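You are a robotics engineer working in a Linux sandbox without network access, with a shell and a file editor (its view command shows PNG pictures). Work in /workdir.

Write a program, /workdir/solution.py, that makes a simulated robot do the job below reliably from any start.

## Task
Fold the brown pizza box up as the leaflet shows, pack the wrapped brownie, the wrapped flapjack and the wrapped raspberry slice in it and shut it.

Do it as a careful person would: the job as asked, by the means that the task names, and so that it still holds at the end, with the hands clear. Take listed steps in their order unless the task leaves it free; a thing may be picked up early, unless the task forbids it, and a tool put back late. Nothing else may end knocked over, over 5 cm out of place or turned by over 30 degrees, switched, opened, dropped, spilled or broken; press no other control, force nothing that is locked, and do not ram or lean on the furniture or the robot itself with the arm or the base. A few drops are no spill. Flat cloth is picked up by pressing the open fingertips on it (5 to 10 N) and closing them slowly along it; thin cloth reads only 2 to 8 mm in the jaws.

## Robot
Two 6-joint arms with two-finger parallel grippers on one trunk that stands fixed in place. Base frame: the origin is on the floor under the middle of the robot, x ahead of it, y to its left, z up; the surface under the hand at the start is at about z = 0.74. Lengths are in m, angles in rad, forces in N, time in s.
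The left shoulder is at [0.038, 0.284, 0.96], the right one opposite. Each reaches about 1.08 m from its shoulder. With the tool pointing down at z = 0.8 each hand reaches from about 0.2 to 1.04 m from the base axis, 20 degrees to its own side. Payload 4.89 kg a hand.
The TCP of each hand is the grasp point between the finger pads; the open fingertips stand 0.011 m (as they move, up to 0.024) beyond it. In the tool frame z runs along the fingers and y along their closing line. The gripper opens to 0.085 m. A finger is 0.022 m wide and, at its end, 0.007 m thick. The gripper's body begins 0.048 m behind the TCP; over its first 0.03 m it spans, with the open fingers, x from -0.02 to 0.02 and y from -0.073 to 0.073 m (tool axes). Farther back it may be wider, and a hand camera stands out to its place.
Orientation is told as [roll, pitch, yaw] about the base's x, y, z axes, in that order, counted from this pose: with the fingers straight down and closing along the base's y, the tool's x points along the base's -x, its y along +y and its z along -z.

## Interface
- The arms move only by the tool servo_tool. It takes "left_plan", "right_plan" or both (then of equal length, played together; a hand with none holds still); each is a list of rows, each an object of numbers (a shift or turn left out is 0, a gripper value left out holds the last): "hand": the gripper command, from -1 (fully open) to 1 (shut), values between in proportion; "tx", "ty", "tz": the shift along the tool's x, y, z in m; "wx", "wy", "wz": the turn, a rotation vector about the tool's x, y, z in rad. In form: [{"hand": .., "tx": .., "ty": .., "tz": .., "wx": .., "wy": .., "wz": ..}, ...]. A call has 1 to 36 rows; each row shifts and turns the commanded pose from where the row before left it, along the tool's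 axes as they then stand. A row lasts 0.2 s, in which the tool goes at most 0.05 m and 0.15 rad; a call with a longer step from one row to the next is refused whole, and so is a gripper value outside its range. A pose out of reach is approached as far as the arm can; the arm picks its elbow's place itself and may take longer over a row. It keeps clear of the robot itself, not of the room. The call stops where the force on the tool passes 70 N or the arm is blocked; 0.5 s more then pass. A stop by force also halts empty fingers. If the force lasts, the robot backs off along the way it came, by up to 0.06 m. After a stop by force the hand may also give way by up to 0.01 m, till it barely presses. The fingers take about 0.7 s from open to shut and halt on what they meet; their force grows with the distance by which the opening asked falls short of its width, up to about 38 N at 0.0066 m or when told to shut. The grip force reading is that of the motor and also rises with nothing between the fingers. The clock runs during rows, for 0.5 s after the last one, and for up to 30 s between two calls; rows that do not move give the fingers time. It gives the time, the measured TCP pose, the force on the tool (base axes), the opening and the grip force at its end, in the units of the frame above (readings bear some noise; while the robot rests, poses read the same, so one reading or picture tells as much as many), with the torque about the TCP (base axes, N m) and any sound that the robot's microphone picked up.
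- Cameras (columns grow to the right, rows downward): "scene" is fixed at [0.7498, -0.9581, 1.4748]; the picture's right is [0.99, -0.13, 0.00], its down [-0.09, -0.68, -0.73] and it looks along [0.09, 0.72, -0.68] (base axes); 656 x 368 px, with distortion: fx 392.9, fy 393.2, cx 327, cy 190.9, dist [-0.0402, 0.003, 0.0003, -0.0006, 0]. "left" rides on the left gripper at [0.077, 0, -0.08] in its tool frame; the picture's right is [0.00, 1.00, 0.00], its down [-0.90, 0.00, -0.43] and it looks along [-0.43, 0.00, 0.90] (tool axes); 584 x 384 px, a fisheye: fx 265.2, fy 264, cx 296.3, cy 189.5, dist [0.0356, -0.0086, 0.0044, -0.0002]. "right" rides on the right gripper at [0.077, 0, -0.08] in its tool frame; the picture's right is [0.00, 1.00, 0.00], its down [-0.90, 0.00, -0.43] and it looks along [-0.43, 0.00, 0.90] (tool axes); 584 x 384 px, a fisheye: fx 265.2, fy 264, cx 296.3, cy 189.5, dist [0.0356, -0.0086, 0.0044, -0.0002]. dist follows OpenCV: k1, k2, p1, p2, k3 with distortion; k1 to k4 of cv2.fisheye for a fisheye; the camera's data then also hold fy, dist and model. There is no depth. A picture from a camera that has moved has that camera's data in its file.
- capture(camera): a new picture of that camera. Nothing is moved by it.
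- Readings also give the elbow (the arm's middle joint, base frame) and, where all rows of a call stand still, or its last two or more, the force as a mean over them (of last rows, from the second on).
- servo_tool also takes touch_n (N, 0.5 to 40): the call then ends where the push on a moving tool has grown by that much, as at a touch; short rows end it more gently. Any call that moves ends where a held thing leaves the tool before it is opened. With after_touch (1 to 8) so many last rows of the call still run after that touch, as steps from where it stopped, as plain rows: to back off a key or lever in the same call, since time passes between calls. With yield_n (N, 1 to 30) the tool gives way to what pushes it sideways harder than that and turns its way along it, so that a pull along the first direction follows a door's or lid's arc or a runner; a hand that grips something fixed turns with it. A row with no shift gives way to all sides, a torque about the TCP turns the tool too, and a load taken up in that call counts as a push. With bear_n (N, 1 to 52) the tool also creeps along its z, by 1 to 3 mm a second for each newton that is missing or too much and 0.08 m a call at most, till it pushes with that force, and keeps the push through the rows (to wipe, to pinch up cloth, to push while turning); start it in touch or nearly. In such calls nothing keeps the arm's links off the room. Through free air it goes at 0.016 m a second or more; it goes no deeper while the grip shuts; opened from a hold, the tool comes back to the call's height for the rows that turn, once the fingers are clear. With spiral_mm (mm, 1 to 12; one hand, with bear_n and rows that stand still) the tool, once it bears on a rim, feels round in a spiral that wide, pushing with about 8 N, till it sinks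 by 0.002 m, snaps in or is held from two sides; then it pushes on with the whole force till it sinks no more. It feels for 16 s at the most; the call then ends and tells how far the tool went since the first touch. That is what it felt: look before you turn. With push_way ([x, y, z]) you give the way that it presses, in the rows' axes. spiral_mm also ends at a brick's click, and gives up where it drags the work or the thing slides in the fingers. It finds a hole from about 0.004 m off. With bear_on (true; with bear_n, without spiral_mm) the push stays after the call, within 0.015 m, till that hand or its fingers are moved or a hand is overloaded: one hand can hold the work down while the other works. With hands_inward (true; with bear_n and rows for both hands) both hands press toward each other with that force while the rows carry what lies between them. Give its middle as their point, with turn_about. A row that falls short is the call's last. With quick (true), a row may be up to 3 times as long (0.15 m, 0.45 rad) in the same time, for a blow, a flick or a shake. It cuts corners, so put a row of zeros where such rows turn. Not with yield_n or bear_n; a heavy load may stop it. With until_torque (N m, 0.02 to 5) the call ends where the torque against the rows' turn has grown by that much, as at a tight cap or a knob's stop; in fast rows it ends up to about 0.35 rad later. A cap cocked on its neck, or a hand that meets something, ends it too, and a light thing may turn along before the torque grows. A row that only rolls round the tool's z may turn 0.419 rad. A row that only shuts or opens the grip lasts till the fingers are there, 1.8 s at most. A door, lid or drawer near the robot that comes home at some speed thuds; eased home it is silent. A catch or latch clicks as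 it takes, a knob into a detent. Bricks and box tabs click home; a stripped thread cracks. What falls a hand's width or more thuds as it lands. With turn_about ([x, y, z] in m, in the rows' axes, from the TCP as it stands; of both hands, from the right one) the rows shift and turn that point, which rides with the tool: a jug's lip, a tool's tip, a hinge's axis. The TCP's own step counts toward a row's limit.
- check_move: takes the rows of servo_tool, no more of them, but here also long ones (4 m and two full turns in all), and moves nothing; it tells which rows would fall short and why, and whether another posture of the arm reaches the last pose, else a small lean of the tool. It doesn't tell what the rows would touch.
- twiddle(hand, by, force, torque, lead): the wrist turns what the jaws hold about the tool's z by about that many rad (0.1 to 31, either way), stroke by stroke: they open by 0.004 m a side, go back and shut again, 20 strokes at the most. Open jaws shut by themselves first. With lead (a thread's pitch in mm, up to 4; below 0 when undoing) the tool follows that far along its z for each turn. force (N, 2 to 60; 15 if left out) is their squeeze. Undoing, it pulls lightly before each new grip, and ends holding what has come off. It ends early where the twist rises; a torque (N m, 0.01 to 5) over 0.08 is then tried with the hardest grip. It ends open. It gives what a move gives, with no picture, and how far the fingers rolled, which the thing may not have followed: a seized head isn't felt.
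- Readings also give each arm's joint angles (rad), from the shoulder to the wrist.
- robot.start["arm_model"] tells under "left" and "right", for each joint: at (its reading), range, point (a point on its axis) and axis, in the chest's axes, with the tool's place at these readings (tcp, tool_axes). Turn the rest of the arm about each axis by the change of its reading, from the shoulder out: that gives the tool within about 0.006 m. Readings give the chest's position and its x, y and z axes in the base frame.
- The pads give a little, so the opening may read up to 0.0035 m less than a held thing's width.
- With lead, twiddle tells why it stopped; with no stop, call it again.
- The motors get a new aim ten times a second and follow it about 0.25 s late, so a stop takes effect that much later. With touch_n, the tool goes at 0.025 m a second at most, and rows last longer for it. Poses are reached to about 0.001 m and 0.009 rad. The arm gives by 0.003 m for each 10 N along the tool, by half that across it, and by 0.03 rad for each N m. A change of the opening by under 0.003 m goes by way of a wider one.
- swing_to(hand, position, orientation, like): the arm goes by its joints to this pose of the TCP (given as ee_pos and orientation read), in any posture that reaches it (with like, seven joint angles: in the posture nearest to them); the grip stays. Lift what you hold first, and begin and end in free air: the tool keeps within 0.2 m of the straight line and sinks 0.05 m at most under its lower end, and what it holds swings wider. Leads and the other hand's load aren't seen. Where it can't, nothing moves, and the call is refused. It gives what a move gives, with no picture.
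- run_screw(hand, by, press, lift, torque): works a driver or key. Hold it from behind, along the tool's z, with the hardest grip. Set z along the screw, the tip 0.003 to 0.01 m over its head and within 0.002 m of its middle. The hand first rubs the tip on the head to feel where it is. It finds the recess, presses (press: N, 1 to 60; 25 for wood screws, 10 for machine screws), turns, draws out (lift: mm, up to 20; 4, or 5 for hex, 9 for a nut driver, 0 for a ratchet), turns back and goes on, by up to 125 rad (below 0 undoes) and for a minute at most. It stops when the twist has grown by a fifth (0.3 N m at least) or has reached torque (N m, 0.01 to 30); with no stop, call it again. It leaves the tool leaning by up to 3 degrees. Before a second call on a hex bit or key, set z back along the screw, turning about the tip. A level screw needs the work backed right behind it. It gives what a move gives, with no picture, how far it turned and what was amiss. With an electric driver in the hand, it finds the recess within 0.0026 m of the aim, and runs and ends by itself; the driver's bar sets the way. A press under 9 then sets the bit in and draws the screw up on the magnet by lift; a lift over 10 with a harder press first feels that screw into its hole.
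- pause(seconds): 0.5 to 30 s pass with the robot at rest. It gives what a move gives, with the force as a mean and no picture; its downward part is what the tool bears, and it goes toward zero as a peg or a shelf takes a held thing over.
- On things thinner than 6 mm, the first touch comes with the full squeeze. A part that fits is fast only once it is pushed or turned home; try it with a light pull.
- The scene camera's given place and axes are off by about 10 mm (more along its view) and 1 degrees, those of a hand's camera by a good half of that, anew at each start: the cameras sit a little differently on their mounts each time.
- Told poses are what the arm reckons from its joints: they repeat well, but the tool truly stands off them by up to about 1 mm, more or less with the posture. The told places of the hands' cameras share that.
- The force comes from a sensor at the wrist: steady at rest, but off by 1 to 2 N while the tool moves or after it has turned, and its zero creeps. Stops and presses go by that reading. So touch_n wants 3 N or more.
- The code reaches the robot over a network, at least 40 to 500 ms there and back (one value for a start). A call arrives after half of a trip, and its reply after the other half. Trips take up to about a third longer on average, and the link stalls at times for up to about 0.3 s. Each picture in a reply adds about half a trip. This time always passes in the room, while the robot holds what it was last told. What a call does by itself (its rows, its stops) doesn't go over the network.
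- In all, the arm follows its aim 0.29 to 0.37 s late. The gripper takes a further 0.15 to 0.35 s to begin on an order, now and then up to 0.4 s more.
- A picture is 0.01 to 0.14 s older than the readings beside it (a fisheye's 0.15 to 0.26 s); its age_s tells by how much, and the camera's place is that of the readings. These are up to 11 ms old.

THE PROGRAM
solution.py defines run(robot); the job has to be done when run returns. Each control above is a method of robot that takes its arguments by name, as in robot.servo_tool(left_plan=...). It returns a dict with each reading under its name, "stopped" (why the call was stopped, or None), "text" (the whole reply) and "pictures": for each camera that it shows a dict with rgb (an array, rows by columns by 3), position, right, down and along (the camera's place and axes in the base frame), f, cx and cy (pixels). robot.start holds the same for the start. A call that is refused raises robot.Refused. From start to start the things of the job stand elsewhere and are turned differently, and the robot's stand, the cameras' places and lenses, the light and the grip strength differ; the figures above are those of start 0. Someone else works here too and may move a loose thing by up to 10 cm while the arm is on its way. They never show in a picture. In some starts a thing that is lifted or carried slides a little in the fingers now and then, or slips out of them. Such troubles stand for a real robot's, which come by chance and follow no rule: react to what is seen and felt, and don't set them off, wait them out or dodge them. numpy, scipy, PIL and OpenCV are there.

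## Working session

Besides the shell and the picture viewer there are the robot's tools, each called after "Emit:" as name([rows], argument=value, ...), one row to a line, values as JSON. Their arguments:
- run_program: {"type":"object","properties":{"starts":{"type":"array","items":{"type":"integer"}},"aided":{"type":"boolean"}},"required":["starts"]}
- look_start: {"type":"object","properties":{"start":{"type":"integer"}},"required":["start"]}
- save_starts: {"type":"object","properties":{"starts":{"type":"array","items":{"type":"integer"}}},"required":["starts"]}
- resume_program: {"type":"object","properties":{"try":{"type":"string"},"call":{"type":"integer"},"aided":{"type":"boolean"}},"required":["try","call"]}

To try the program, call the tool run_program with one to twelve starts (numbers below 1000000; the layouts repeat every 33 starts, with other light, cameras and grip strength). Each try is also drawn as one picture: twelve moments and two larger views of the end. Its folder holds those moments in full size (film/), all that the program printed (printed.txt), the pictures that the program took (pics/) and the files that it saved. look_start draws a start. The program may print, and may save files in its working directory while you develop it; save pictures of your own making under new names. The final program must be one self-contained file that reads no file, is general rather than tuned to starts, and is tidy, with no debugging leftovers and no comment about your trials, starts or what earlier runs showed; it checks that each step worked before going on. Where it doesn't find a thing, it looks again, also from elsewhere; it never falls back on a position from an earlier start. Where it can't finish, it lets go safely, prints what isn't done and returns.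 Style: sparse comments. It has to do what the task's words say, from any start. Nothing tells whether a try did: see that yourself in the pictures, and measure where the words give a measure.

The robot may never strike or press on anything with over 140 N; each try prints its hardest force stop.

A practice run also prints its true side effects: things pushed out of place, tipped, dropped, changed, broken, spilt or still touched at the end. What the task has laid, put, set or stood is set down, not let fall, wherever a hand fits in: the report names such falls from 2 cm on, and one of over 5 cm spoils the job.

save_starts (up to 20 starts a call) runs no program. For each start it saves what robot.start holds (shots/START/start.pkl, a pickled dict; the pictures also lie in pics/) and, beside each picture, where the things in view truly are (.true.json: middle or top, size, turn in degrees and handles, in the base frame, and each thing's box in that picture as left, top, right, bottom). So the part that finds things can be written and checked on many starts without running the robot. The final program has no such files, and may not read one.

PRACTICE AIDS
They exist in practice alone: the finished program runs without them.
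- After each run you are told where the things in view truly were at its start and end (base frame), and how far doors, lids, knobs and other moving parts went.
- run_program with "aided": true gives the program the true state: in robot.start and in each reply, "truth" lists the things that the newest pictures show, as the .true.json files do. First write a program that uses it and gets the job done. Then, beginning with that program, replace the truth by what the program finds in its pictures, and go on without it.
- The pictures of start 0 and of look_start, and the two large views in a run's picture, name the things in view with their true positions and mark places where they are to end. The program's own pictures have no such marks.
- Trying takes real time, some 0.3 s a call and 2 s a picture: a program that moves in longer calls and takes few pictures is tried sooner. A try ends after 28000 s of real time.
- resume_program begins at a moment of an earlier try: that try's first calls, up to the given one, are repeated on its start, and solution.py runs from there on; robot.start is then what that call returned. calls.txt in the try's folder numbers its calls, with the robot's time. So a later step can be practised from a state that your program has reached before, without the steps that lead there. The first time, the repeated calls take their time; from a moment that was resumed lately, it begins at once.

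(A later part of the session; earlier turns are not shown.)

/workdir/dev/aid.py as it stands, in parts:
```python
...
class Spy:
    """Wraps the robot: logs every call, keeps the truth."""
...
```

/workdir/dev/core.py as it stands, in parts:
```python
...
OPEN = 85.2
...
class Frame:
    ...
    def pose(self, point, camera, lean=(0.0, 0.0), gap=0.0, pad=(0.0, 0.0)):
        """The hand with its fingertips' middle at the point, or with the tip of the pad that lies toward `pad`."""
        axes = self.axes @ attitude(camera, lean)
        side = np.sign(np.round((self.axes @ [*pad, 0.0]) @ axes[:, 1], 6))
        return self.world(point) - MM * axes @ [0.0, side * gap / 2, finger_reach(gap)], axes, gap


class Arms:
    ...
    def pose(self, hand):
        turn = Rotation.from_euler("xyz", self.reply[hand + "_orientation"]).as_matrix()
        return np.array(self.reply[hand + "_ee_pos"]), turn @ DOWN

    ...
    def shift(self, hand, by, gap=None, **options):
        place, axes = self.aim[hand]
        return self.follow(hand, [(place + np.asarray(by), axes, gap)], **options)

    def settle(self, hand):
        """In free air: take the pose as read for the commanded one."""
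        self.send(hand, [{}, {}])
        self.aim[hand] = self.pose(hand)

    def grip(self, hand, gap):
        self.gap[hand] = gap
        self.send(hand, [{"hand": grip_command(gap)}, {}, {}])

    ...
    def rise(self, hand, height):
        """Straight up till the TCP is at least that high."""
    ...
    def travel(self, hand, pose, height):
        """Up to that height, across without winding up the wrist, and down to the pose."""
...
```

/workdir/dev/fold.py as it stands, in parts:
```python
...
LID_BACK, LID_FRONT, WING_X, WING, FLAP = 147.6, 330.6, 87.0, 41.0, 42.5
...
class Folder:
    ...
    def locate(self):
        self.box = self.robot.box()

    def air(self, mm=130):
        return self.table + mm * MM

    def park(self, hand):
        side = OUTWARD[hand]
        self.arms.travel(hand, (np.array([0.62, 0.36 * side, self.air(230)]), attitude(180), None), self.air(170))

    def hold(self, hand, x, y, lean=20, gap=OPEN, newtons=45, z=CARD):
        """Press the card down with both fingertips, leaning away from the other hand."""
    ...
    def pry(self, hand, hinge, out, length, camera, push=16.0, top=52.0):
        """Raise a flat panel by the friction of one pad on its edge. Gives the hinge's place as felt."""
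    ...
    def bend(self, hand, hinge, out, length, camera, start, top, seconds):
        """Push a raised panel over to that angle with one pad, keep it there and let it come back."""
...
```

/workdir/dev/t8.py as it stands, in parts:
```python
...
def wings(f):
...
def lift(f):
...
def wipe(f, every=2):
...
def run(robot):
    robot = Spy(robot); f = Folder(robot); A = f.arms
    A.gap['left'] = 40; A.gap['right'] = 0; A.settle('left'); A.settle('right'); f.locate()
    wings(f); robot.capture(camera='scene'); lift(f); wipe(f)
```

```bash
cd /workdir && cat dev/core.py dev/aid.py dev/fold.py
```

```text
import numpy as np
import cv2
from scipy.optimize import least_squares
from scipy.spatial.transform import Rotation

MM = 1e-3
UP = np.array([0.0, 0.0, 1.0])
HANDS = ("left", "right")
DOWN = np.diag([-1.0, 1.0, -1.0])
SHIFT, TURN = ("tx", "ty", "tz"), ("wx", "wy", "wz")
OPEN = 85.2


class Trouble(Exception):
    """A step that could not be done."""


def spin(vector):
    return Rotation.from_rotvec(vector).as_matrix()


def unit(degrees):
    a = np.radians(degrees)
    return np.array([np.cos(a), np.sin(a)])


def wrap(degrees, period=360.0):
    return (degrees + period / 2) % period - period / 2


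def attitude(camera, lean=(0.0, 0.0)):
    """Tool axes: fingers down, the camera toward that bearing, the top leaning so many degrees to x and y."""
    tilt = spin(np.radians([-lean[1], lean[0], 0.0]))
    return tilt @ spin(UP * np.radians(camera - 180.0)) @ DOWN


def bearings(axes):
    """The inverse of attitude."""
    top = -axes[:, 2]
    level = np.hypot(top[0], top[1])
    lean = np.degrees(np.arctan2(level, top[2])) * top[:2] / max(level, 1e-9)
    side = spin(np.radians([lean[1], -lean[0], 0.0])) @ axes[:, 0]
    return np.degrees(np.arctan2(side[1], side[0])) % 360.0, lean


def finger_reach(gap):
    """How far the fingertips stand beyond the TCP at an opening, in mm."""
    return float(np.interp(gap, [0, 8, 21, 32, 43, 54, 64, 75, OPEN],
                           [24.1, 24.6, 24.3, 23.6, 22.4, 20.5, 18.2, 15.0, 11.1]))


def grip_command(gap):
    return float(np.interp(gap, [0, 7.7, 21.3, 43.2, 64.4, OPEN], [1, 0.8, 0.5, 0, -0.5, -1]))


class Frame:
    """A place and heading on the table; its points are in mm."""

    def __init__(self, x, y, heading, z):
        self.origin, self.heading = np.array([x, y, z], float), float(heading)
        self.axes = spin(UP * np.radians(heading))

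    def world(self, point):
        return self.origin + MM * np.asarray(point, float) @ self.axes.T

    def local(self, point):
        return (np.asarray(point) - self.origin) @ self.axes / MM

    def shifted(self, dx, dy, dz=0.0):
        x, y, z = self.world([dx, dy, dz])
        return Frame(x, y, self.heading, z)

    def pose(self, point, camera, lean=(0.0, 0.0), gap=0.0, pad=(0.0, 0.0)):
        """The hand with its fingertips' middle at the point, or with the tip of the pad that lies toward `pad`."""
        axes = self.axes @ attitude(camera, lean)
        side = np.sign(np.round((self.axes @ [*pad, 0.0]) @ axes[:, 1], 6))
        return self.world(point) - MM * axes @ [0.0, side * gap / 2, finger_reach(gap)], axes, gap


class Arms:
    """Turns poses into servo rows and keeps track of the commanded poses."""

    def __init__(self, robot):
        self.robot, self.reply = robot, robot.start
        self.aim = {hand: self.pose(hand) for hand in HANDS}
        self.gap = {hand: OPEN for hand in HANDS}
        self.bearing = set()

    def pose(self, hand):
        turn = Rotation.from_euler("xyz", self.reply[hand + "_orientation"]).as_matrix()
        return np.array(self.reply[hand + "_ee_pos"]), turn @ DOWN

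    def force(self, hand):
        return np.array(self.reply[hand + "_ft_force"])

    def width(self, hand):
        return self.reply[hand + "_grip_width"] / MM

    def rows(self, hand, way, step, turn):
        place, axes = self.aim[hand]
        rows = []
        for goal, goal_axes, gap in way:
            twist = Rotation.from_matrix(axes.T @ goal_axes).as_rotvec()
            count = int(np.ceil(max(np.linalg.norm(goal - place) / step, np.linalg.norm(twist) / turn, 1e-6)))
            for _ in range(count):
                row = dict(zip(SHIFT + TURN, map(float, [*(axes.T @ (goal - place) / count), *(twist / count)])))
                if gap is not None and gap != self.gap[hand]:
                    row["hand"], self.gap[hand] = grip_command(gap), gap
                rows.append(row)
                axes = axes @ spin(twist / count)
            place = goal
        return rows

    def send(self, hand, rows, **options):
        self.reply = self.robot.servo_tool(**{hand + "_plan": rows}, **options)
        self.bearing.discard(hand)
        place, axes = self.aim[hand]
        for row in rows:
            place = place + axes @ [row.get(key, 0.0) for key in SHIFT]
            axes = axes @ spin([row.get(key, 0.0) for key in TURN])
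        self.aim[hand] = self.pose(hand) if self.reply["stopped"] else (place, axes)
        return not self.reply["stopped"]

    def follow(self, hand, way, step=0.045, turn=0.14, **options):
        """Go through the poses; False if a call was stopped."""
        rows = self.rows(hand, way, step, turn)
        return all(self.send(hand, rows[i:i + 36], **options) for i in range(0, len(rows), 36))

    def shift(self, hand, by, gap=None, **options):
        place, axes = self.aim[hand]
        return self.follow(hand, [(place + np.asarray(by), axes, gap)], **options)

    def settle(self, hand):
        """In free air: take the pose as read for the commanded one."""
        self.send(hand, [{}, {}])
        self.aim[hand] = self.pose(hand)

    def grip(self, hand, gap):
        self.gap[hand] = gap
        self.send(hand, [{"hand": grip_command(gap)}, {}, {}])

    def wait(self, seconds):
        self.reply = self.robot.pause(seconds=seconds)

    def bear(self, hand, newtons):
        """Press down and keep pressing while the other hand works; gives the push that was reached."""
        way = (self.aim[hand][1].T @ -UP).tolist()
        self.send(hand, [{}] * 6, bear_n=newtons, bear_on=True, push_way=way)
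        self.aim[hand] = self.pose(hand)
        self.bearing.add(hand)
        return self.force(hand)[2]

    def rise(self, hand, height):
        """Straight up till the TCP is at least that high."""
        bore = hand in self.bearing
        climb = height - self.aim[hand][0][2]
        if climb > 0.002 and not self.shift(hand, UP * climb):
            self.shift(hand, UP * (height - self.aim[hand][0][2]))
        if bore:
            self.settle(hand)

    def travel(self, hand, pose, height):
        """Up to that height, across without winding up the wrist, and down to the pose."""
        goal, goal_axes, gap = pose
        if hand in self.bearing:
            self.rise(hand, height)
        for _ in range(3):
            place, axes = self.aim[hand]
            start = np.array([*place[:2], max(place[2], height)])
            end = np.array([*goal[:2], max(goal[2], height)])
            (camera, lean), (goal_camera, goal_lean) = bearings(axes), bearings(goal_axes)
            swing = np.hypot(goal_camera - camera, np.linalg.norm(goal_lean - lean))
            count = int(np.ceil(max(np.linalg.norm(end - start) / 0.044, swing / 7.5, 1)))
            way = [(start, axes, None)]
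            for u in np.linspace(0, 1, count + 1)[1:]:
                way.append((start + u * (end - start),
                            attitude(camera + u * (goal_camera - camera), lean + u * (goal_lean - lean)), gap))
            if self.follow(hand, way + [pose]):
                miss = np.linalg.norm(self.pose(hand)[0] - goal)
                if 0.0008 < miss < 0.006:
                    self.aim[hand] = self.pose(hand)[0], self.aim[hand][1]
                    self.follow(hand, [pose])
                if np.linalg.norm(self.pose(hand)[0] - goal) < 0.002:
                    return
            elif np.linalg.norm(self.force(hand)) > 15:
                break
            self.settle(hand)
        raise Trouble(f"the {hand} hand did not get to {np.round(goal, 3)}")

import pickle, time
np.set_printoptions(precision=1, suppress=True, linewidth=200)
LOG = open('log.txt', 'w')
def log(*a):
    print(*a, file=LOG, flush=True)
SH = {'right side':'RS','left side':'LS','right back ear':'RBE','left back ear':'LBE','right front ear':'RFE','left front ear':'LFE','back wall':'BW','front wall':'FW','wall top':'WT','inner wall':'IW','lid':'LID','lid flap':'FLAP','right lid wing':'RW','left lid wing':'LW'}
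class Spy:
    """Wraps the robot: logs every call, keeps the truth."""
    def __init__(s, robot):
        s.r = robot; s.start = robot.start; s.Refused = robot.Refused; s.T = {}; s.n = 0; s.said = {}; s.frame = None; s.tag = ''; s.npic = 0
        s.take(robot.start)
    def take(s, r):
        o = []
        for t in r.get('truth', []):
            s.T[t['name']] = t
            if t['name'] == 'brown pizza box': k, v = 'box', '(%d,%d,%d)%d/t%d' % (*[round(c * 1000) for c in t['centre']], t['yaw'], t['tilt'])
            elif 'now' in t: k, v = SH[t['name'][16:]], '%d' % round(t['now'])
            elif 'wrapped' in t['name']: k, v = t['name'][8:12], '(%d,%d,%d)%d/t%d' % (*[round(c * 1000) for c in t['centre']], t['yaw'], t['tilt'])
            else: continue
            if s.said.get(k, '0') != v: o.append(k + '=' + v)
            s.said[k] = v
        return ' '.join(o)
    def __getattr__(s, name):
        def call(**k):
            r = getattr(s.r, name)(**k); s.n += 1
            o = ['#%d %.0fs' % (s.n, r.get('t', 0)), s.tag]; s.tag = ''
            if name == 'capture':
                p = r['pictures'][k['camera']]; nm = 'p%03d_%s' % (s.n, k['camera'][0])
                cv2.imwrite(nm + '.png', p['rgb'][..., ::-1]); pickle.dump((p, r.get('truth'), {a: r.get(a) for a in r if a not in ('pictures', 'truth', 'text')}), open(nm + '.pkl', 'wb')); o.append(nm)
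            for h in HANDS:
                if h + '_plan' in k:
                    p = np.array(r[h + '_ee_pos']); R = Rotation.from_euler('xyz', r[h + '_orientation']).as_matrix() @ DOWN
                    w = r[h + '_grip_width'] / MM; p = p + R[:, 2] * finger_reach(w) * MM; F = np.array(r[h + '_ft_force'])
                    if s.frame is not None: p = s.frame.local(p); F = F @ s.frame.axes
                    else: p = p / MM
                    o.append('%s(%.1f,%.1f,%.1f) F(%.0f,%.0f,%.0f) w%.0f' % (h[0].upper(), *p, *F, w))
            o.append(s.take(r))
            extra = [l for l in r['text'].split('\n') if not l.startswith(('t:', 'left_', 'right_', 'chest', 'left joints', 'right joints')) and l.strip()]
            if name != 'capture': o += [l[:110] for l in extra]
            log(*[a for a in o if a])
            return r
        return call
    def angle(s, key):
        return s.T['brown pizza box ' + {v: k for k, v in SH.items()}[key]]['now']
    def box(s):
        b = s.T['brown pizza box']; a = b['yaw'] + 180
        for n, ref in (('front wall', 0), ('back wall', 0)):
            pass
        s.frame = Frame(*b['centre'][:2], wrap(a), 0.74)
        return s.frame


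# The blank in mm, from the middle of its floor: y runs to the front wall, z up from the table.
CARD = 3.0
SIDE_X, END_Y, EAR_Y, WALL = 91.5, 96.5, 93.2, 51.1
TOP, INNER = 6.6, 47.8
LID_BACK, LID_FRONT, WING_X, WING, FLAP = 147.6, 330.6, 87.0, 41.0, 42.5
OUTWARD = {"left": 1, "right": -1}


class Folder:
    def __init__(self, robot):
        self.robot, self.arms = robot, Arms(robot)
        self.table = 0.74
        self.box = None

    def locate(self):
        self.box = self.robot.box()

    def air(self, mm=130):
        return self.table + mm * MM

    def park(self, hand):
        side = OUTWARD[hand]
        self.arms.travel(hand, (np.array([0.62, 0.36 * side, self.air(230)]), attitude(180), None), self.air(170))

    def hold(self, hand, x, y, lean=20, gap=OPEN, newtons=45, z=CARD):
        """Press the card down with both fingertips, leaning away from the other hand."""
        side = OUTWARD[hand]
        low = z + 11 * np.sin(np.radians(lean))
        pose = lambda up: self.box.pose((x, y, low + up), 180 - 90 * side, (0, side * lean), gap)
        self.arms.travel(hand, pose(12), self.air())
        self.arms.follow(hand, [pose(1)])
        return self.arms.bear(hand, newtons)

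    def pry(self, hand, hinge, out, length, camera, push=16.0, top=52.0):
        """Raise a flat panel by the friction of one pad on its edge. Gives the hinge's place as felt."""
        arms, out = self.arms, np.array(out, float)

        def pad(along, z):
            return self.box.pose((*(hinge + along * out), z), camera, 4.5 * out, OPEN, out)

        def pushed():
            return (arms.force(hand) - zero) @ self.box.axes[:, :2] @ out

        arms.travel(hand, pad(length + 7, 10), self.air(95))
        arms.follow(hand, [pad(length + 7, 3)])
        zero = arms.force(hand)
        at = length - 5.0
        arms.follow(hand, [pad(length + 5, -1.8), pad(at, -1.8)], step=0.006)
        for _ in range(5):
            if pushed() > push - 2.5:
                break
            at -= np.clip((push - pushed()) / 2.0, 1.0, 5.0)
            arms.follow(hand, [pad(at, -1.8)])
        else:
            return None
        middle = (arms.pose(hand)[0] - pad(length, 0)[0]) @ self.box.axes[:, :2] @ out / MM
        arc = [(at - middle) * unit(a) * [1, 0.92] for a in np.linspace(0, top, 11)[1:]]
        arms.follow(hand, [pad(middle + u, v) for u, v in arc])
        return hinge + (middle + 0.5) * out

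    def bend(self, hand, hinge, out, length, camera, start, top, seconds):
        """Push a raised panel over to that angle with one pad, keep it there and let it come back."""
        out = np.array(out, float)

        def pad(angle):
            along, normal = unit(angle), unit(angle - 90)
            if angle <= 86:
                u, v = length * along + 1.5 * normal - [1.5, 10]
            else:
                u, v = (length - 10) * along + 1.5 * normal - [1.0, 0]
            return self.box.pose((*(hinge + u * out), max(v + 1.5, 1.5)), camera, 4 * out, OPEN, out)

        self.arms.follow(hand, [pad(a) for a in np.linspace(start, top, int((top - start) / 6) + 1)])
        self.arms.wait(seconds)
        self.arms.follow(hand, [pad(a) for a in np.linspace(top, top - 75, 9)])
        self.arms.rise(hand, self.air())

    def raise_side(self, sx):
        self.robot.tag = 'SIDE %d' % sx
        self.hold("left", -sx * (40 if sx < 0 else 10), 50)
        self.locate()
        hinge = self.pry("right", np.array([sx * SIDE_X, -25.0]), (sx, 0), WALL, 270)
        self.bend("right", hinge, (sx, 0), WALL, 270, 58, 150, 12)

    def turn_ear(self, hand, sx, sy, top=158):
        self.robot.tag = 'EAR %d %d' % (sx, sy)

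        def stylus(angle, off=0.0):
            along, normal = unit(90 + angle), unit(angle)
            x, y = [SIDE_X, EAR_Y] + 38 * along + (1.5 + off + [11, 7] @ np.abs(normal)) * normal
            return self.box.pose((sx * x, sy * y, 10), 180, normal * [-8 if sx < 0 else 2, 24 * sy])

        self.arms.travel(hand, stylus(0, 20), self.air(95))
        self.arms.follow(hand, [stylus(a) for a in np.linspace(0, top, 20)])
        self.arms.wait(6)
        self.arms.follow(hand, [stylus(a) for a in np.linspace(top, 72, 9)])
        self.arms.rise(hand, self.air(95))

    def nudge_side(self, hand, sx, y):
        self.robot.tag = 'NUDGE %d' % sx
        pose = lambda x: self.box.pose((sx * (x + 11), y, 38), 180, (0, 22 * OUTWARD[hand]))
        self.arms.travel(hand, pose(SIDE_X + 24), self.air(95))
        self.arms.follow(hand, [pose(SIDE_X - 1.5)] * 3 + [pose(SIDE_X + 14)], step=0.008)
        self.arms.rise(hand, self.air(95))
```

```bash
cd /workdir && cat dev/t4.py dev/t6.py dev/t7.py dev/t8.py dev/cam.py build.sh last.sh mont.py
```

```text
def run(robot):
    robot = Spy(robot); f = Folder(robot); A = f.arms
    A.gap['left'] = OPEN; A.bearing.add('left'); f.locate()
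    hinge = f.pry("right", np.array([-SIDE_X, -25.0]), (-1, 0), WALL, 270)
    f.bend("right", hinge, (-1, 0), WALL, 270, 58, 150, 12)
    f.park('right'); f.raise_side(1)
    f.park('right')
    f.hold('left', 0, 45); f.locate()
    f.turn_ear('right', -1, -1); f.turn_ear('right', 1, -1)
    f.park('left'); f.locate()
    f.hold('right', 0, -50); f.locate()
    f.turn_ear('left', -1, 1); f.turn_ear('left', 1, 1)
    f.nudge_side('left', 1, 60); f.nudge_side('left', -1, 60)
    f.locate(); robot.tag = 'PRY'
    f.pry('left', np.array([0, 151.0]), (0, 1), 51.0, 180)
    f.locate(); B = f.box
    def outer(y, z, lean, gap=42):
        return B.pose((0, y, z), 180, (0, lean), gap, (0, 1))
    def inner(y, z, lean, gap=42):
        return B.pose((0, y + 7, z), 180, (0, lean), gap, (0, -1))
    def wall(angle, s, gap):
        y, z = [END_Y, 1.5] + s * unit(angle) + 1.5 * unit(angle - 90)
        return B.pose((0, y, z), 180, (0, 90 - angle), gap, (0, 1))
    A.follow('left', [outer(*p, 4, OPEN) for p in [(172, 36), (160, 38), (150, 44), (140, 51), (120, 62), (98, 68), (80, 66)]], step=0.006)
    A.wait(2)
    A.follow('left', [outer(*p, 4, OPEN) for p in [(110, 85), (150, 105)]])
    A.follow('left', [inner(185, 110, 22), inner(185, 56, 22)])
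    robot.tag = 'ROLL'
    A.follow('left', [inner(*p) for p in [(146, 60, 22), (119, 66, 20), (95, 68, 18), (78, 65, 15)]], step=0.008)
    for p in [(76, 50, 42), (78, 44, 42), (80, 38, 42), (80, 32, 42), (80, 26, 42)]: A.follow('left', [wall(*p)], step=0.006)
    robot.capture(camera='left')
    for p in [(80, 17, 36), (82, 10, 28), (85, 7, 20), (88, 5, 14), (90, 5, 9), (90, 5, 3)]: A.follow('left', [wall(*p)] * 3, step=0.006)
    robot.capture(camera='left')
    A.follow('left', [B.pose((0, 93, 7), 180, gap=25)] * 3)
    A.rise('left', f.air()); robot.capture(camera='left')

def run(robot):
    robot = Spy(robot); f = Folder(robot); A = f.arms
    A.gap['left'] = 0; A.bearing.add('right'); A.settle('left'); f.locate()
    f.locate(); robot.tag = 'PRY'
    f.pry('left', np.array([0, 151.0]), (0, 1), 51.0, 180)
    f.locate(); B = f.box
    def outer(y, z, lean, gap=42):
        return B.pose((0, y, z), 180, (0, lean), gap, (0, 1))
    def inner(y, z, lean, gap=42):
        return B.pose((0, y + 7, z), 180, (0, lean), gap, (0, -1))
    def wall(angle, s, gap):
        y, z = [END_Y, 1.5] + s * unit(angle) + 1.5 * unit(angle - 90)
        return B.pose((0, y, z), 180, (0, 90 - angle), gap, (0, 1))
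    A.follow('left', [outer(*p, 4, OPEN) for p in [(172, 34), (160, 29), (153, 27)]], step=0.005)
    A.follow('left', [outer(*([END_Y, 1.5] + 57 * unit(a) + 27 * unit(a + 90)), 4, OPEN) for a in np.linspace(0, 78, 20)])
    A.wait(2)
    A.follow('left', [outer(*p, 4, OPEN) for p in [(110, 85), (150, 105)]])
    A.follow('left', [inner(185, 110, 22), inner(185, 56, 22)])
    robot.tag = 'ROLL'
    A.follow('left', [inner(*p) for p in [(146, 60, 22), (119, 66, 20), (95, 68, 18), (78, 65, 15)]], step=0.008)
    for p in [(76, 50, 42), (78, 44, 42), (80, 38, 42), (80, 32, 42), (80, 26, 42)]: A.follow('left', [wall(*p)], step=0.006)
    robot.capture(camera='left')
    for p in [(80, 17, 36), (82, 10, 28), (85, 7, 20), (88, 5, 14), (90, 5, 9), (90, 5, 3)]: A.follow('left', [wall(*p)] * 3, step=0.006)
    robot.capture(camera='left')
    A.follow('left', [B.pose((0, 93, 7), 180, gap=25)] * 3)
    A.rise('left', f.air()); robot.capture(camera='left')

def run(robot):
    robot = Spy(robot); f = Folder(robot); A = f.arms
    A.gap['left'] = OPEN; A.bearing.add('right'); A.send('left', [{}]); f.locate(); B = f.box
    X = -46
    def inner(y, z, lean, gap):
        return B.pose((X, y, z), 180, (-6, lean), gap, (0, -1))
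    A.follow('left', [inner(192, 110, 22, 48), inner(192, 56, 22, 48)])
    robot.tag = 'ROLL'
    A.follow('left', [inner(*p, 22, 48) for p in [(153, 60), (126, 66), (102, 70), (80, 72), (58, 69)]], step=0.008)
    for y, z, lean in [(55, 57, 22), (58, 47, 22), (63, 38, 20), (69, 30, 16), (76, 24, 10), (82, 20, 4), (88, 16, 0)]:
        gap = (99.5 - y) / np.cos(np.radians(lean))
        A.follow('left', [inner(y, z, lean, gap)] * 2, step=0.005)
    for k in range(3):
        A.gap['left'] = 0
        if A.follow('left', [B.pose((X, 93.2, 14), 180, (-6, 0), 8.5)] * 4): break
    robot.tag = 'PRESS'
    def top(z): return B.pose((64, 88, z), 270, (0, -20), 0)
    A.rise('right', f.air(95)); A.travel('right', top(72), f.air(110))
    robot.capture(camera='scene')
    for z in (60, 54, 50, 47, 44, 41, 38, 35, 32):
        A.follow('right', [top(z)], step=0.004)
        if A.force('right')[2] > 48: break
    robot.capture(camera='right')
    A.follow('right', [top(60), top(90)])
    A.grip('left', 40)
    A.rise('left', f.air()); robot.capture(camera='left')

def lid_point(alpha, beta, r, off=1.5):
    a, t = np.radians(alpha), np.radians(alpha + beta)
    return np.array([-END_Y - WALL * np.cos(a) - r * np.cos(t) - off * np.sin(t), 1.5 + WALL * np.sin(a) + r * np.sin(t) - off * np.cos(t)])

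def wings(f):
    f.park('right')
    f.hold('left', 0, -150, lean=22); f.locate()
    for sx in (-1, 1):
        f.robot.tag = 'WING %d' % sx
        hinge = f.pry('right', np.array([sx * WING_X, -262.0]), (sx, 0), WING, 270)
        f.bend('right', hinge, (sx, 0), WING, 270, 58, 160, 10)
    f.robot.tag = 'FLAP'; f.locate()
    hinge = f.pry('right', np.array([0, -LID_FRONT]), (0, -1), FLAP, 180)
    f.bend('right', hinge, (0, -1), FLAP, 180, 58, 168, 10)
    f.park('left')

def lift(f):
    A = f.arms; f.locate(); B = f.box; f.robot.tag = 'LIFT'
    def pinch(a, back=0.0, gap=None):
        y, z = np.array([-262 + END_Y, 13.5]) + back * unit(125)
        c, s = unit(a)
        place, axes, _ = B.pose((-WING_X, -END_Y + y * c + z * s, 1.5 - y * s + z * c), 270, (0, a - 35), 3)
        return place, axes, gap
    A.travel('right', pinch(0, 50, 30), f.air())
    A.follow('right', [pinch(0)])
    A.grip('right', 0)
    for a in (30, 60, 88):
        A.follow('right', [pinch(b) for b in np.linspace(a - 28, a, 7)])
    A.wait(8)
    A.grip('right', 30)
    A.follow('right', [pinch(88, 50)])

def wipe(f, every=2):
    A = f.arms; f.locate(); B = f.box; f.robot.tag = 'WIPE'
    def tips(alpha, beta, r, lean, off=1.5):
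        return B.pose((0, *(lid_point(alpha, beta, r, off) - 11 * unit(lean))), 270, (0, -lean), OPEN)
    A.travel('right', tips(40, 0, 170, 35, 12), f.air(290))
    stop = lambda y: B.pose((0, y + 9, 32), 90, (0, 35), OPEN)
    A.travel('left', stop(110), f.air()); A.follow('left', [stop(98.5)])
    path = [(50, 2, 168, 35), (62, 12, 165, 35), (72, 30, 160, 35), (85, 22, 100, 35), (91, 20, 38, 35), (91, 30, 40, 33), (91, 40, 46, 30), (91, 50, 56, 28),
            (91, 60, 72, 25), (91, 70, 95, 22), (90, 78, 125, 20), (90, 84, 145, 20), (90, 88, 150, 20), (90, 91, 150, 20), (90, 93, 150, 20)]
    for p in path:
        A.follow('right', [tips(*p)], step=0.01)
        if p[1] in (20, 60, 93): f.robot.capture(camera='scene')
    A.wait(10)
    A.follow('right', [tips(90, 80, 150, 20)]); A.rise('right', f.air(290))
    f.robot.capture(camera='scene'); A.wait(5)

def run(robot):
    robot = Spy(robot); f = Folder(robot); A = f.arms
    A.gap['left'] = 40; A.gap['right'] = 0; A.settle('left'); A.settle('right'); f.locate()
    wings(f); robot.capture(camera='scene'); lift(f); wipe(f)
def project(pic, P):
    d = np.asarray(P, float) - pic['position']
    x, y, z = d @ pic['right'], d @ pic['down'], d @ pic['along']
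    k = pic['dist']
    if pic['model'] == 'fisheye':
        r = np.hypot(x, y) + 1e-12; t = np.arctan2(r, z); t2 = t * t
        s = t * (1 + t2 * (k[0] + t2 * (k[1] + t2 * (k[2] + t2 * k[3])))) / r
        u, v = x * s, y * s
    else:
        x, y = x / z, y / z; r2 = x * x + y * y
        s = 1 + r2 * (k[0] + r2 * (k[1] + r2 * k[4]))
        u = x * s + 2 * k[2] * x * y + k[3] * (r2 + 2 * x * x)
        v = y * s + k[2] * (r2 + 2 * y * y) + 2 * k[3] * x * y
    return np.stack([pic['f'] * u + pic['cx'], pic['fy'] * v + pic['cy']], -1)
def ortho(pic, o, ex, ey, xr, yr, res):
    X, Y = np.meshgrid(np.arange(*xr, res), np.arange(*yr, res))
    P = np.asarray(o) + X[..., None] * np.asarray(ex) + Y[..., None] * np.asarray(ey)
    uv = project(pic, P).astype(np.float32)
    return cv2.remap(pic['rgb'], uv[..., 0], uv[..., 1], cv2.INTER_CUBIC), uv
#!/bin/bash
cd /workdir/dev; cat "$@" > ../solution.py; python3 -m py_compile ../solution.py
#!/bin/bash
cd /workdir; ls -d runs/* | sort -t/ -k2 -n | tail -1
import sys,cv2,numpy as np
# mont.py out cols scale files...
out,cols,sc=sys.argv[1],int(sys.argv[2]),float(sys.argv[3])
ims=[]
for f in sys.argv[4:]:
    i=cv2.imread(f)
    i=cv2.resize(i,None,fx=sc,fy=sc,interpolation=cv2.INTER_CUBIC if sc>1 else cv2.INTER_AREA)
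    cv2.putText(i,f.split('/')[-1][:-4],(5,18),0,0.55,(0,255,255),1); ims.append(i)
H=max(i.shape[0] for i in ims);W=max(i.shape[1] for i in ims)
ims=[np.pad(i,((0,H-i.shape[0]),(0,W-i.shape[1]),(0,0))) for i in ims]
while len(ims)%cols: ims.append(ims[0]*0)
cv2.imwrite(out,np.vstack([np.hstack(ims[i:i+cols]) for i in range(0,len(ims),cols)]))
```

```bash
cd /workdir && cat runs/030_start22/log.txt; ls runs/030_start22 runs/030_start22/film; cat runs/030_start22/calls.txt | tail -30; cat shots/22/pics/*scene.true.json | head -150
```

```text
#1 322s L(707.2,16.7,846.6) F(1,0,1) w40
#2 323s R(816.6,12.3,830.1) F(0,6,-2) w0
#3 327s R(-140.6,-281.3,205.5) F(0,-0,-0) w0
#4 331s L(1.2,-150.7,19.3) F(1,-3,1) w85
#5 332s L(-0.4,-149.6,18.9) F(2,-3,2) w85
#6 333s L(-0.3,-149.8,8.4) F(1,-3,1) w85
#7 335s L(-0.0,-149.8,5.7) F(-8,3,45) w86 box=(756,-76,741)-179/t0 LID=1
#8 340s WING -1 R(-91.4,-262.1,13.3) F(2,5,-2) w85
#9 341s R(-92.5,-262.0,13.3) F(2,5,-3) w85
#10 342s R(-92.4,-262.0,5.9) F(2,5,-2) w85
#11 344s R(-85.0,-262.5,2.7) F(-13,2,4) w86 box=(757,-76,741)-179/t0
#12 346s R(-71.4,-263.3,27.6) F(-12,1,-4) w86 box=(758,-75,741)-176/t0 RW=11 LID=9
#13 351s R(-14.8,-262.3,16.5) F(2,5,-3) w85 box=(758,-73,741)-175/t0 LID=1 RW=9
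#14 361s
#15 364s R(-47.8,-262.0,35.1) F(3,5,-3) w85
#16 365s R(-48.8,-261.9,118.9) F(2,5,-3) w85
#17 368s WING 1 R(92.4,-261.7,13.9) F(2,5,-2) w85
#18 368s R(92.0,-262.1,6.7) F(2,5,-1) w85 box=(758,-73,742)-175/t0 LID=0
#19 370s R(82.3,-261.7,5.4) F(6,5,3) w86 box=(758,-73,741)-175/t0
#20 371s R(77.3,-261.9,5.5) F(6,5,2) w86
#21 372s R(72.3,-261.9,5.5) F(6,6,3) w85
#22 373s R(67.6,-261.7,5.6) F(7,6,4) w86
#23 374s R(62.6,-261.9,5.6) F(7,6,3) w86
#24 375s R(60.3,-263.1,5.3) F(14,4,2) w86 box=(759,-73,741)-176/t0 LW=1
runs/030_start22:
calls.txt
film
film.png
log.txt
printed.txt
solution.py

runs/030_start22/film:
00_276s.png
01_291s.png
02_291s.png
03_308s.png
04_308s.png
05_327s.png
06_327s.png
07_346s.png
08_346s.png
09_365s.png
10_365s.png
11_375s.png
130 313.9 s servo_tool
131 314.9 s servo_tool
132 315.1 s capture
133 316.4 s servo_tool
134 319.1 s servo_tool
135 320.5 s servo_tool
136 321.7 s servo_tool
137 322.9 s servo_tool
138 326.9 s servo_tool
139 331.1 s servo_tool
140 332.1 s servo_tool
141 333.1 s servo_tool
142 335.1 s servo_tool
143 340.0 s servo_tool
144 341.1 s servo_tool
145 342.1 s servo_tool
146 343.5 s servo_tool
147 346.4 s servo_tool
148 350.8 s servo_tool
149 361.4 s pause
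150 364.1 s servo_tool
151 365.3 s servo_tool
152 367.5 s servo_tool
153 368.5 s servo_tool
154 369.9 s servo_tool
155 370.9 s servo_tool
156 371.9 s servo_tool
157 373.0 s servo_tool
158 374.0 s servo_tool
159 375.0 s servo_tool
{"time_s": 0.0, "things": [{"name": "brown pizza box", "centre": [0.745, -0.111, 0.741], "size": [0.183, 0.193, 0.003], "yaw": -179.0, "tilt": 0, "foot_top_z": [0.74, 0.743], "box": [264, 177, 358, 237]}, {"name": "wrapped brownie", "centre": [0.742, 0.171, 0.751], "size": [0.112, 0.04, 0.022], "yaw": -93.0, "tilt": 0, "foot_top_z": [0.74, 0.762], "box": [271, 139, 290, 163]}, {"name": "brown pizza box inside", "top": [0.745, -0.113, 0.743], "size": [0.156, 0.156], "yaw": -179.0}, {"name": "wrapped flapjack", "centre": [0.827, 0.169, 0.751], "size": [0.112, 0.04, 0.022], "yaw": 63.0, "tilt": 0, "foot_top_z": [0.74, 0.762], "box": [297, 136, 315, 158]}, {"name": "wrapped raspberry slice", "centre": [0.949, -0.035, 0.751], "size": [0.112, 0.04, 0.022], "yaw": -70.0, "tilt": 0, "foot_top_z": [0.74, 0.762], "box": [350, 159, 388, 185]}, {"name": "brown pizza box right back ear", "centre": [0.631, -0.236, 0.741], "handles": [[0.636, -0.257, 0.741]], "moves": "turns", "axis": [-1.0, -0.02, 0.0], "pivot": [0.63, -0.207, 0.741], "now": 0.0, "shut_open": [90.0, 0.0], "box": [263, 237, 291, 258]}, {"name": "brown pizza box back wall", "centre": [0.748, -0.233, 0.741], "moves": "turns", "axis": [-1.0, -0.02, 0.0], "pivot": [0.747, -0.208, 0.741], "now": -0.0, "shut_open": [90.0, 0.0], "box": [285, 218, 368, 252]}, {"name": "brown pizza box right lid wing", "centre": [0.644, -0.356, 0.741], "handles": [[0.629, -0.368, 0.741]], "moves": "turns", "axis": [-0.02, 1.0, 0.0], "pivot": [0.664, -0.352, 0.741], "now": 0.0, "shut_open": [90.0, 0.0], "box": [281, 253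, 323, 315]}, {"name": "brown pizza box right side", "centre": [0.628, -0.114, 0.741], "moves": "turns", "axis": [-0.02, 1.0, 0.0], "pivot": [0.654, -0.113, 0.741], "now": 0.0, "shut_open": [90.0, 0.0], "box": [245, 192, 285, 242]}, {"name": "brown pizza box inner wall", "centre": [0.741, 0.068, 0.741], "handles": [[0.741, 0.086, 0.741]], "moves": "turns", "axis": [1.0, 0.02, 0.0], "pivot": [0.742, 0.043, 0.741], "now": 0.0, "shut_open": [90.0, 0.0], "box": [257, 160, 320, 180]}, {"name": "brown pizza box lid", "centre": [0.751, -0.35, 0.741], "moves": "turns", "axis": [-1.0, -0.02, 0.0], "pivot": [0.749, -0.259, 0.741], "now": 0.0, "shut_open": [90.0, 0.0], "box": [293, 231, 409, 317]}, {"name": "brown pizza box right front ear", "centre": [0.625, 0.009, 0.741], "handles": [[0.629, 0.031, 0.741]], "moves": "turns", "axis": [1.0, 0.02, 0.0], "pivot": [0.625, -0.021, 0.741], "now": -0.0, "shut_open": [90.0, 0.0], "box": [243, 181, 263, 196]}, {"name": "brown pizza box wall top", "centre": [0.742, 0.04, 0.741], "moves": "turns", "axis": [1.0, 0.02, 0.0], "pivot": [0.742, 0.037, 0.741], "now": -0.0, "shut_open": [90.0, 0.0], "box": [260, 168, 320, 181]}, {"name": "brown pizza box front wall", "centre": [0.742, 0.011, 0.741], "moves": "turns", "axis": [1.0, 0.02, 0.0], "pivot": [0.743, -0.014, 0.741], "now": -0.0, "shut_open": [90.0, 0.0], "box": [259, 168, 328, 191]}, {"name": "brown pizza box left back ear", "centre": [0.865, -0.23, 0.741], "handles": [[0.855, -0.252, 0.741]], "moves": "turns", "axis": [-1.0, -0.02, 0.0], "pivot": [0.865, -0.201, 0.741], "now": 0.0, "shut_open": [90.0, 0.0], "box": [359, 212, 383, 231]}, {"name": "brown pizza box left lid wing", "centre": [0.858, -0.351, 0.741], "handles": [[0.873, -0.362, 0.741]], "moves": "turns", "axis": [0.02, -1.0, 0.0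], "pivot": [0.838, -0.348, 0.741], "now": 0.0, "shut_open": [90.0, 0.0], "box": [367, 232, 420, 286]}]}
```

View /workdir/start0/pics/000_scene.png

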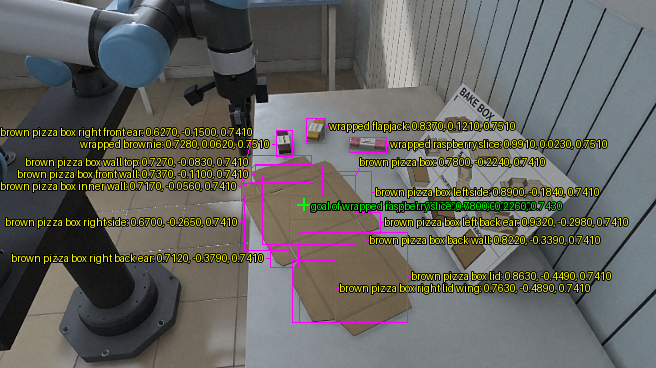

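View /workdir/runs/030_start22/film/07_346s.png

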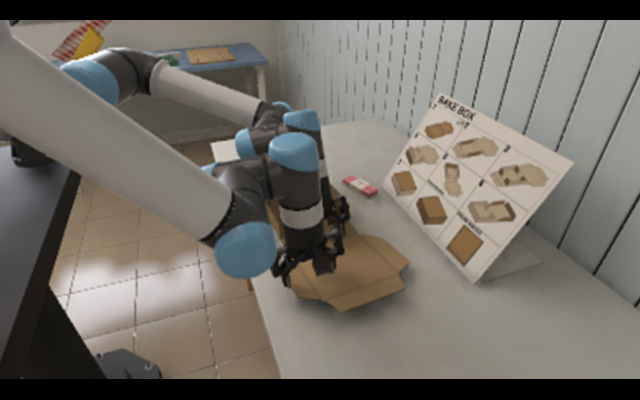

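```bash
cd /workdir && python3 - <<'E'
s=open('dev/t8.py').read()
a=s.index('def wings(f):'); b=s.index('def lift(f):')
s=s[:a]+'''def wings(f):
    A = f.arms
    for sx in (-1, 1):
        f.robot.tag = 'WING %d' % sx
        f.hold('left', -sx * (22 if sx < 0 else 10), -200, lean=22); f.locate()
        hinge = f.pry('right', np.array([sx * WING_X, -280.0]), (sx, 0), WING, 270)
        f.bend('right', hinge, (sx, 0), WING, 270, 58, 160, 10)
    f.robot.tag = 'FLAP'
    f.hold('left', 0, -188, lean=25); f.locate()
    hinge = f.pry('right', np.array([0, -LID_FRONT]), (0, -1), FLAP, 180)
    f.bend('right', hinge, (0, -1), FLAP, 180, 58, 168, 10, 18)
    f.park('left')

'''+s[b:]
a=s.index('def run(robot):')
s=s[:a]+'''def run(robot):
    robot = Spy(robot); f = Folder(robot); A = f.arms
    A.gap['left'] = 40; A.gap['right'] = 0; A.settle('left'); A.settle('right'); f.locate()
    f.park('right'); B = f.box
    A.travel('left', B.pose((0, 93, 25), 180, gap=40), f.air()); A.grip('left', 0)
    A.shift('left', [0, 0.072, 0], step=0.01); A.grip('left', 40); A.rise('left', f.air()); f.locate()
    wings(f); robot.capture(camera='scene'); lift(f); wipe(f)
'''
open('dev/t8.py','w').write(s)
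s=open('dev/fold.py').read()
s=s.replace("def bend(self, hand, hinge, out, length, camera, start, top, seconds):","def bend(self, hand, hinge, out, length, camera, start, top, seconds, lean=4):")
s=s.replace("max(v + 1.5, 1.5)), camera, 4 * out, OPEN, out)","max(v + 1.5, 1.5)), camera, np.interp(angle, [90, 130], [4, lean]) * out, OPEN, out)")
open('dev/fold.py','w').write(s)
E
./build.sh core.py aid.py fold.py t8.py
```

```text
(no output)
```

Emit:
resume_program(try="029_start22", call=135, aided=true)

```text
start 22: the program ran to its end; ended at 542 s after 93 calls; force stops 0; side effects: none; picture: runs/031_start22/film.png
truly, at the start (base frame, m): brown pizza box middle [0.745, -0.111, 0.741], turned -179.0 degrees; wrapped brownie middle [0.742, 0.171, 0.751], turned -93.0 degrees; brown pizza box inside top [0.745, -0.113, 0.743], turned -179.0 degrees; wrapped flapjack middle [0.827, 0.169, 0.751], turned 63.0 degrees; wrapped raspberry slice middle [0.949, -0.035, 0.751], turned -70.0 degrees; brown pizza box right back ear middle [0.631, -0.236, 0.741], turned to 0.0 degrees (shut 90.0, open 0.0); brown pizza box back wall middle [0.748, -0.233, 0.741], turned to -0.0 degrees (shut 90.0, open 0.0); brown pizza box right lid wing middle [0.644, -0.356, 0.741], turned to 0.0 degrees (shut 90.0, open 0.0); brown pizza box right side middle [0.628, -0.114, 0.741], turned to 0.0 degrees (shut 90.0, open 0.0); brown pizza box inner wall middle [0.741, 0.068, 0.741], turned to 0.0 degrees (shut 90.0, open 0.0); brown pizza box lid middle [0.751, -0.35, 0.741], turned to 0.0 degrees (shut 90.0, open 0.0); brown pizza box right front ear middle [0.625, 0.009, 0.741], turned to -0.0 degrees (shut 90.0, open 0.0); brown pizza box wall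 top middle [0.742, 0.04, 0.741], turned to -0.0 degrees (shut 90.0, open 0.0); brown pizza box front wall middle [0.742, 0.011, 0.741], turned to -0.0 degrees (shut 90.0, open 0.0); brown pizza box left back ear middle [0.865, -0.23, 0.741], turned to 0.0 degrees (shut 90.0, open 0.0); brown pizza box left lid wing middle [0.858, -0.351, 0.741], turned to 0.0 degrees (shut 90.0, open 0.0)
truly, at the end (base frame, m): brown pizza box middle [0.77, 0.06, 0.742], turned 177.0 degrees; wrapped brownie middle [0.72, 0.289, 0.751], turned 90.0 degrees; brown pizza box inside top [0.77, 0.058, 0.744], turned 177.0 degrees; wrapped flapjack middle [0.8, 0.29, 0.751], turned -90.0 degrees; wrapped raspberry slice middle [0.949, -0.035, 0.751], turned -70.0 degrees; brown pizza box front wall middle [0.775, 0.157, 0.767], turned to 89.6 degrees (shut 90.0, open 0.0); brown pizza box wall top middle [0.774, 0.154, 0.793], turned to 78.3 degrees (shut 90.0, open 0.0); brown pizza box inner wall middle [0.774, 0.15, 0.769], turned to 100.7 degrees (shut 90.0, open 0.0); brown pizza box right front ear middle [0.712, 0.156, 0.768], turned to 89.6 degrees (shut 90.0, open 0.0); brown pizza box right side middle [0.678, 0.064, 0.768], turned to 88.7 degrees (shut 90.0, open 0.0); brown pizza box left side middle [0.862, 0.055, 0.768], turned to 88.7 degrees (shut 90.0, open 0.0); brown pizza box left back ear middle [0.829, -0.036, 0.769], turned to 90.8 degrees (shut 90.0, open 0.0); brown pizza box right back ear middle [0.702, -0.03, 0.769], turned to 89.7 degrees (shut 90.0, open 0.0); brown pizza box back wall middle [0.764, -0.062, 0.742], turned to -2.1 degrees (shut 90.0, open 0.0); brown pizza box lid middle [0.758, -0.173, 0.775], turned to 23.4 degrees (shut 90.0, open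 0.0); brown pizza box left lid wing middle [0.845, -0.173, 0.795], turned to 91.6 degrees (shut 90.0, open 0.0)
truly, parts that move: brown pizza box right back ear turns from 90 (shut) to 0 (open) degrees: 0 at the start, 0 to 90.1 on the way, 89.7 at the end; brown pizza box back wall turns from 90 (shut) to 0 (open) degrees: -0 at the start, -2.1 to 12.3 on the way, -2.1 at the end; brown pizza box right lid wing turns from 90 (shut) to 0 (open) degrees: 0 at the start, 0 to 149.5 on the way, 87.5 at the end; brown pizza box right side turns from 90 (shut) to 0 (open) degrees: 0 at the start, 0 to 88.9 on the way, 88.7 at the end; brown pizza box inner wall turns from 90 (shut) to 0 (open) degrees: 0 at the start, 0 to 100.7 on the way, 100.7 at the end; brown pizza box lid turns from 90 (shut) to 0 (open) degrees: 0 at the start, 0 to 67.2 on the way, 23.4 at the end; brown pizza box right front ear turns from 90 (shut) to 0 (open) degrees: -0 at the start, -0 to 89.6 on the way, 89.6 at the end; brown pizza box wall top turns from 90 (shut) to 0 (open) degrees: -0 at the start, -0 to 80.7 on the way, 78.3 at the end
```

```bash
cd /workdir && cat runs/031_start22/log.txt
```

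```text
#1 322s L(707.2,16.7,846.6) F(1,0,1) w40
#2 323s R(816.6,12.3,830.1) F(0,6,-2) w0
#3 327s R(-140.6,-281.3,205.5) F(0,-0,-0) w0
#4 329s L(0.7,92.3,25.3) F(1,-1,1) w40
#5 330s L(-0.1,92.9,25.6) F(0,-0,1) w40
#6 332s L(0.2,93.4,23.5) F(1,-1,1) w10 WT=80 IW=100
#7 334s L(1.7,165.5,23.7) F(0,-1,1) w10 box=(757,-4,742)-179/t0
#8 336s L(1.7,165.4,25.4) F(1,-1,1) w39 box=(757,-4,741)-179/t0 WT=78
#9 337s L(1.3,165.8,107.1) F(1,-0,0) w39
#10 342s WING -1 L(22.4,-199.4,18.9) F(1,-3,2) w85
#11 343s L(22.5,-199.8,8.2) F(1,-3,2) w85
#12 345s L(22.9,-199.9,5.9) F(-9,3,43) w86 box=(757,-4,742)-179/t0
#13 350s R(-91.6,-280.1,12.8) F(2,5,-2) w85
#14 351s R(-92.4,-279.9,14.0) F(2,5,-3) w85
#15 352s R(-92.4,-280.2,6.9) F(3,5,-2) w85
#16 353s R(-85.6,-280.5,2.9) F(-13,2,5) w86
#17 356s R(-71.6,-281.5,30.7) F(-12,2,2) w86 box=(758,-4,742)-178/t0 RW=41
#18 360s R(-16.2,-279.8,19.1) F(2,6,3) w86 box=(759,-4,742)-178/t0 RW=149 IW=101
#19 371s RW=150
#20 374s R(-49.0,-280.4,36.3) F(3,5,-3) w85 RW=89
#21 375s R(-50.2,-280.3,119.6) F(2,5,-3) w85
#22 376s WING 1 L(22.3,-199.7,91.4) F(1,-3,1) w85
#23 378s L(22.4,-199.8,91.5) F(1,-3,2) w85
#24 380s L(-10.0,-200.0,19.5) F(1,-3,2) w85
#25 381s L(-9.5,-199.9,8.5) F(1,-3,2) w85
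#26 383s L(-9.6,-199.9,5.8) F(-7,1,43) w86
#27 385s R(91.8,-279.5,14.6) F(3,5,-2) w85
#28 386s R(92.6,-280.6,13.4) F(3,5,-2) w85
#29 387s R(93.0,-280.4,6.4) F(3,5,-2) w85
#30 388s R(84.8,-280.7,3.0) F(14,6,-1) w86
#31 389s R(84.1,-281.1,3.2) F(20,4,-2) w86 box=(759,-4,742)-179/t0 LW=1
#32 392s R(70.0,-281.6,33.4) F(16,2,3) w86 box=(760,-4,742)-179/t0 LW=47
#33 397s R(14.6,-280.3,18.2) F(4,5,3) w86 LW=153
#34 407s box=(760,-5,742)-179/t0 LW=154
#35 410s R(46.9,-280.2,35.5) F(2,5,-2) w85 LW=92
#36 411s R(46.6,-280.3,118.7) F(3,5,-2) w85
#37 413s FLAP L(-15.7,-200.1,93.3) F(1,-3,2) w85 box=(760,-4,742)-179/t0
#38 414s L(-15.7,-200.2,93.6) F(1,-3,2) w85
#39 416s L(0.1,-188.4,19.5) F(1,-3,2) w85
#40 417s L(0.3,-188.6,9.4) F(1,-3,2) w85
#41 419s L(0.7,-188.5,6.1) F(-7,1,43) w86
#42 423s R(0.5,-338.8,13.0) F(-0,0,0) w85
#43 424s R(-0.3,-336.7,13.2) F(0,-0,0) w85 box=(760,-5,742)-179/t0
#44 425s R(-0.0,-337.0,6.3) F(0,0,1) w85
#45 426s R(-0.1,-331.0,2.9) F(-2,-15,3) w86
#46 429s R(0.1,-316.1,34.3) F(-3,-13,10) w86 box=(760,-4,742)-179/t0 FLAP=48
#47 434s R(-0.1,-257.2,23.8) F(-0,2,4) w86 FLAP=162
#48 444s box=(761,-5,742)-179/t0
#49 447s R(0.1,-287.1,38.4) F(0,1,0) w85 FLAP=97
#50 448s R(-0.9,-287.0,119.2) F(-0,0,-0) w85
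#51 450s L(2.0,-188.6,134.3) F(2,-3,2) w85 box=(761,-4,742)-179/t0
#52 451s L(2.0,-188.6,134.0) F(1,-3,2) w85
#53 455s L(-134.5,366.6,218.6) F(0,-1,1) w85
#54 456s L(-133.7,365.8,219.4) F(1,-0,0) w85
#55 0s p055_s
#56 461s LIFT R(-87.2,-290.1,55.8) F(-1,7,-2) w30
#57 462s R(-87.3,-290.3,56.9) F(-1,7,-2) w30
#58 463s R(-87.3,-262.2,16.0) F(-1,7,-2) w30
#59 465s R(-87.2,-262.0,15.6) F(-1,7,-2) w3 box=(761,-5,742)-179/t0 RW=90
#60 468s R(-87.1,-232.8,96.3) F(2,5,-2) w3 box=(762,0,748)-179/t4 RW=89 LID=14 BW=11
#61 470s R(-87.4,-167.8,152.9) F(5,3,-3) w3 box=(763,16,755)-180/t8 LID=39 BW=12
#62 473s R(-87.9,-89.5,167.4) F(7,0,-3) w3 box=(766,36,758)178/t10 RW=88 LID=66
#63 482s RW=87 LID=67 BW=10
#64 484s R(-87.7,-89.2,167.8) F(7,0,-3) w30 box=(770,60,742)177/t0 RW=88 LID=23 BW=-2
#65 485s R(-88.1,-49.1,197.4) F(7,0,-3) w30
#66 490s WIPE R(-0.2,-283.2,128.8) F(-1,7,-1) w85
#67 490s R(0.0,-283.4,128.6) F(-2,7,-2) w85
#68 495s L(0.7,118.6,31.7) F(2,-3,2) w85
#69 496s L(-0.3,118.9,32.8) F(1,-3,2) w85
#70 497s L(0.0,107.7,32.7) F(2,-3,2) w85
#71 499s R(-0.2,-242.7,166.0) F(-2,6,-2) w85
#72 501s R(-0.6,-176.2,199.1) F(-2,7,-2) w85
#73 504s R(-0.2,-90.4,200.7) F(-2,7,-2) w85
#74 506s R(0.0,-83.3,142.4) F(-2,7,-2) w85
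#75 508s R(0.3,-93.3,82.3) F(-1,7,-1) w85
#76 0s p076_s
#77 510s R(-0.1,-86.9,82.3) F(-1,7,-2) w85
#78 511s R(0.0,-76.9,82.5) F(-1,7,-2) w85
#79 512s R(0.3,-64.0,83.9) F(-1,6,-2) w85
#80 514s R(0.2,-43.9,84.1) F(-1,6,-2) w85
#81 0s p081_s
#82 515s R(-0.4,-16.9,80.5) F(-0,6,-2) w85
#83 517s R(0.1,14.0,76.3) F(0,6,-3) w85
#84 518s R(-0.3,36.1,65.0) F(-0,6,-2) w85
#85 520s R(-0.2,42.3,55.5) F(0,6,-2) w85
#86 522s R(0.2,43.3,48.0) F(-0,6,-2) w85
#87 522s R(0.5,43.3,43.1) F(-0,6,-2) w85
#88 0s p088_s
#89 534s
#90 534s R(-0.0,40.6,76.2) F(0,7,-2) w85
#91 536s R(-1.6,40.4,279.5) F(-0,6,-3) w85
#92 0s p092_s
#93 542s
```

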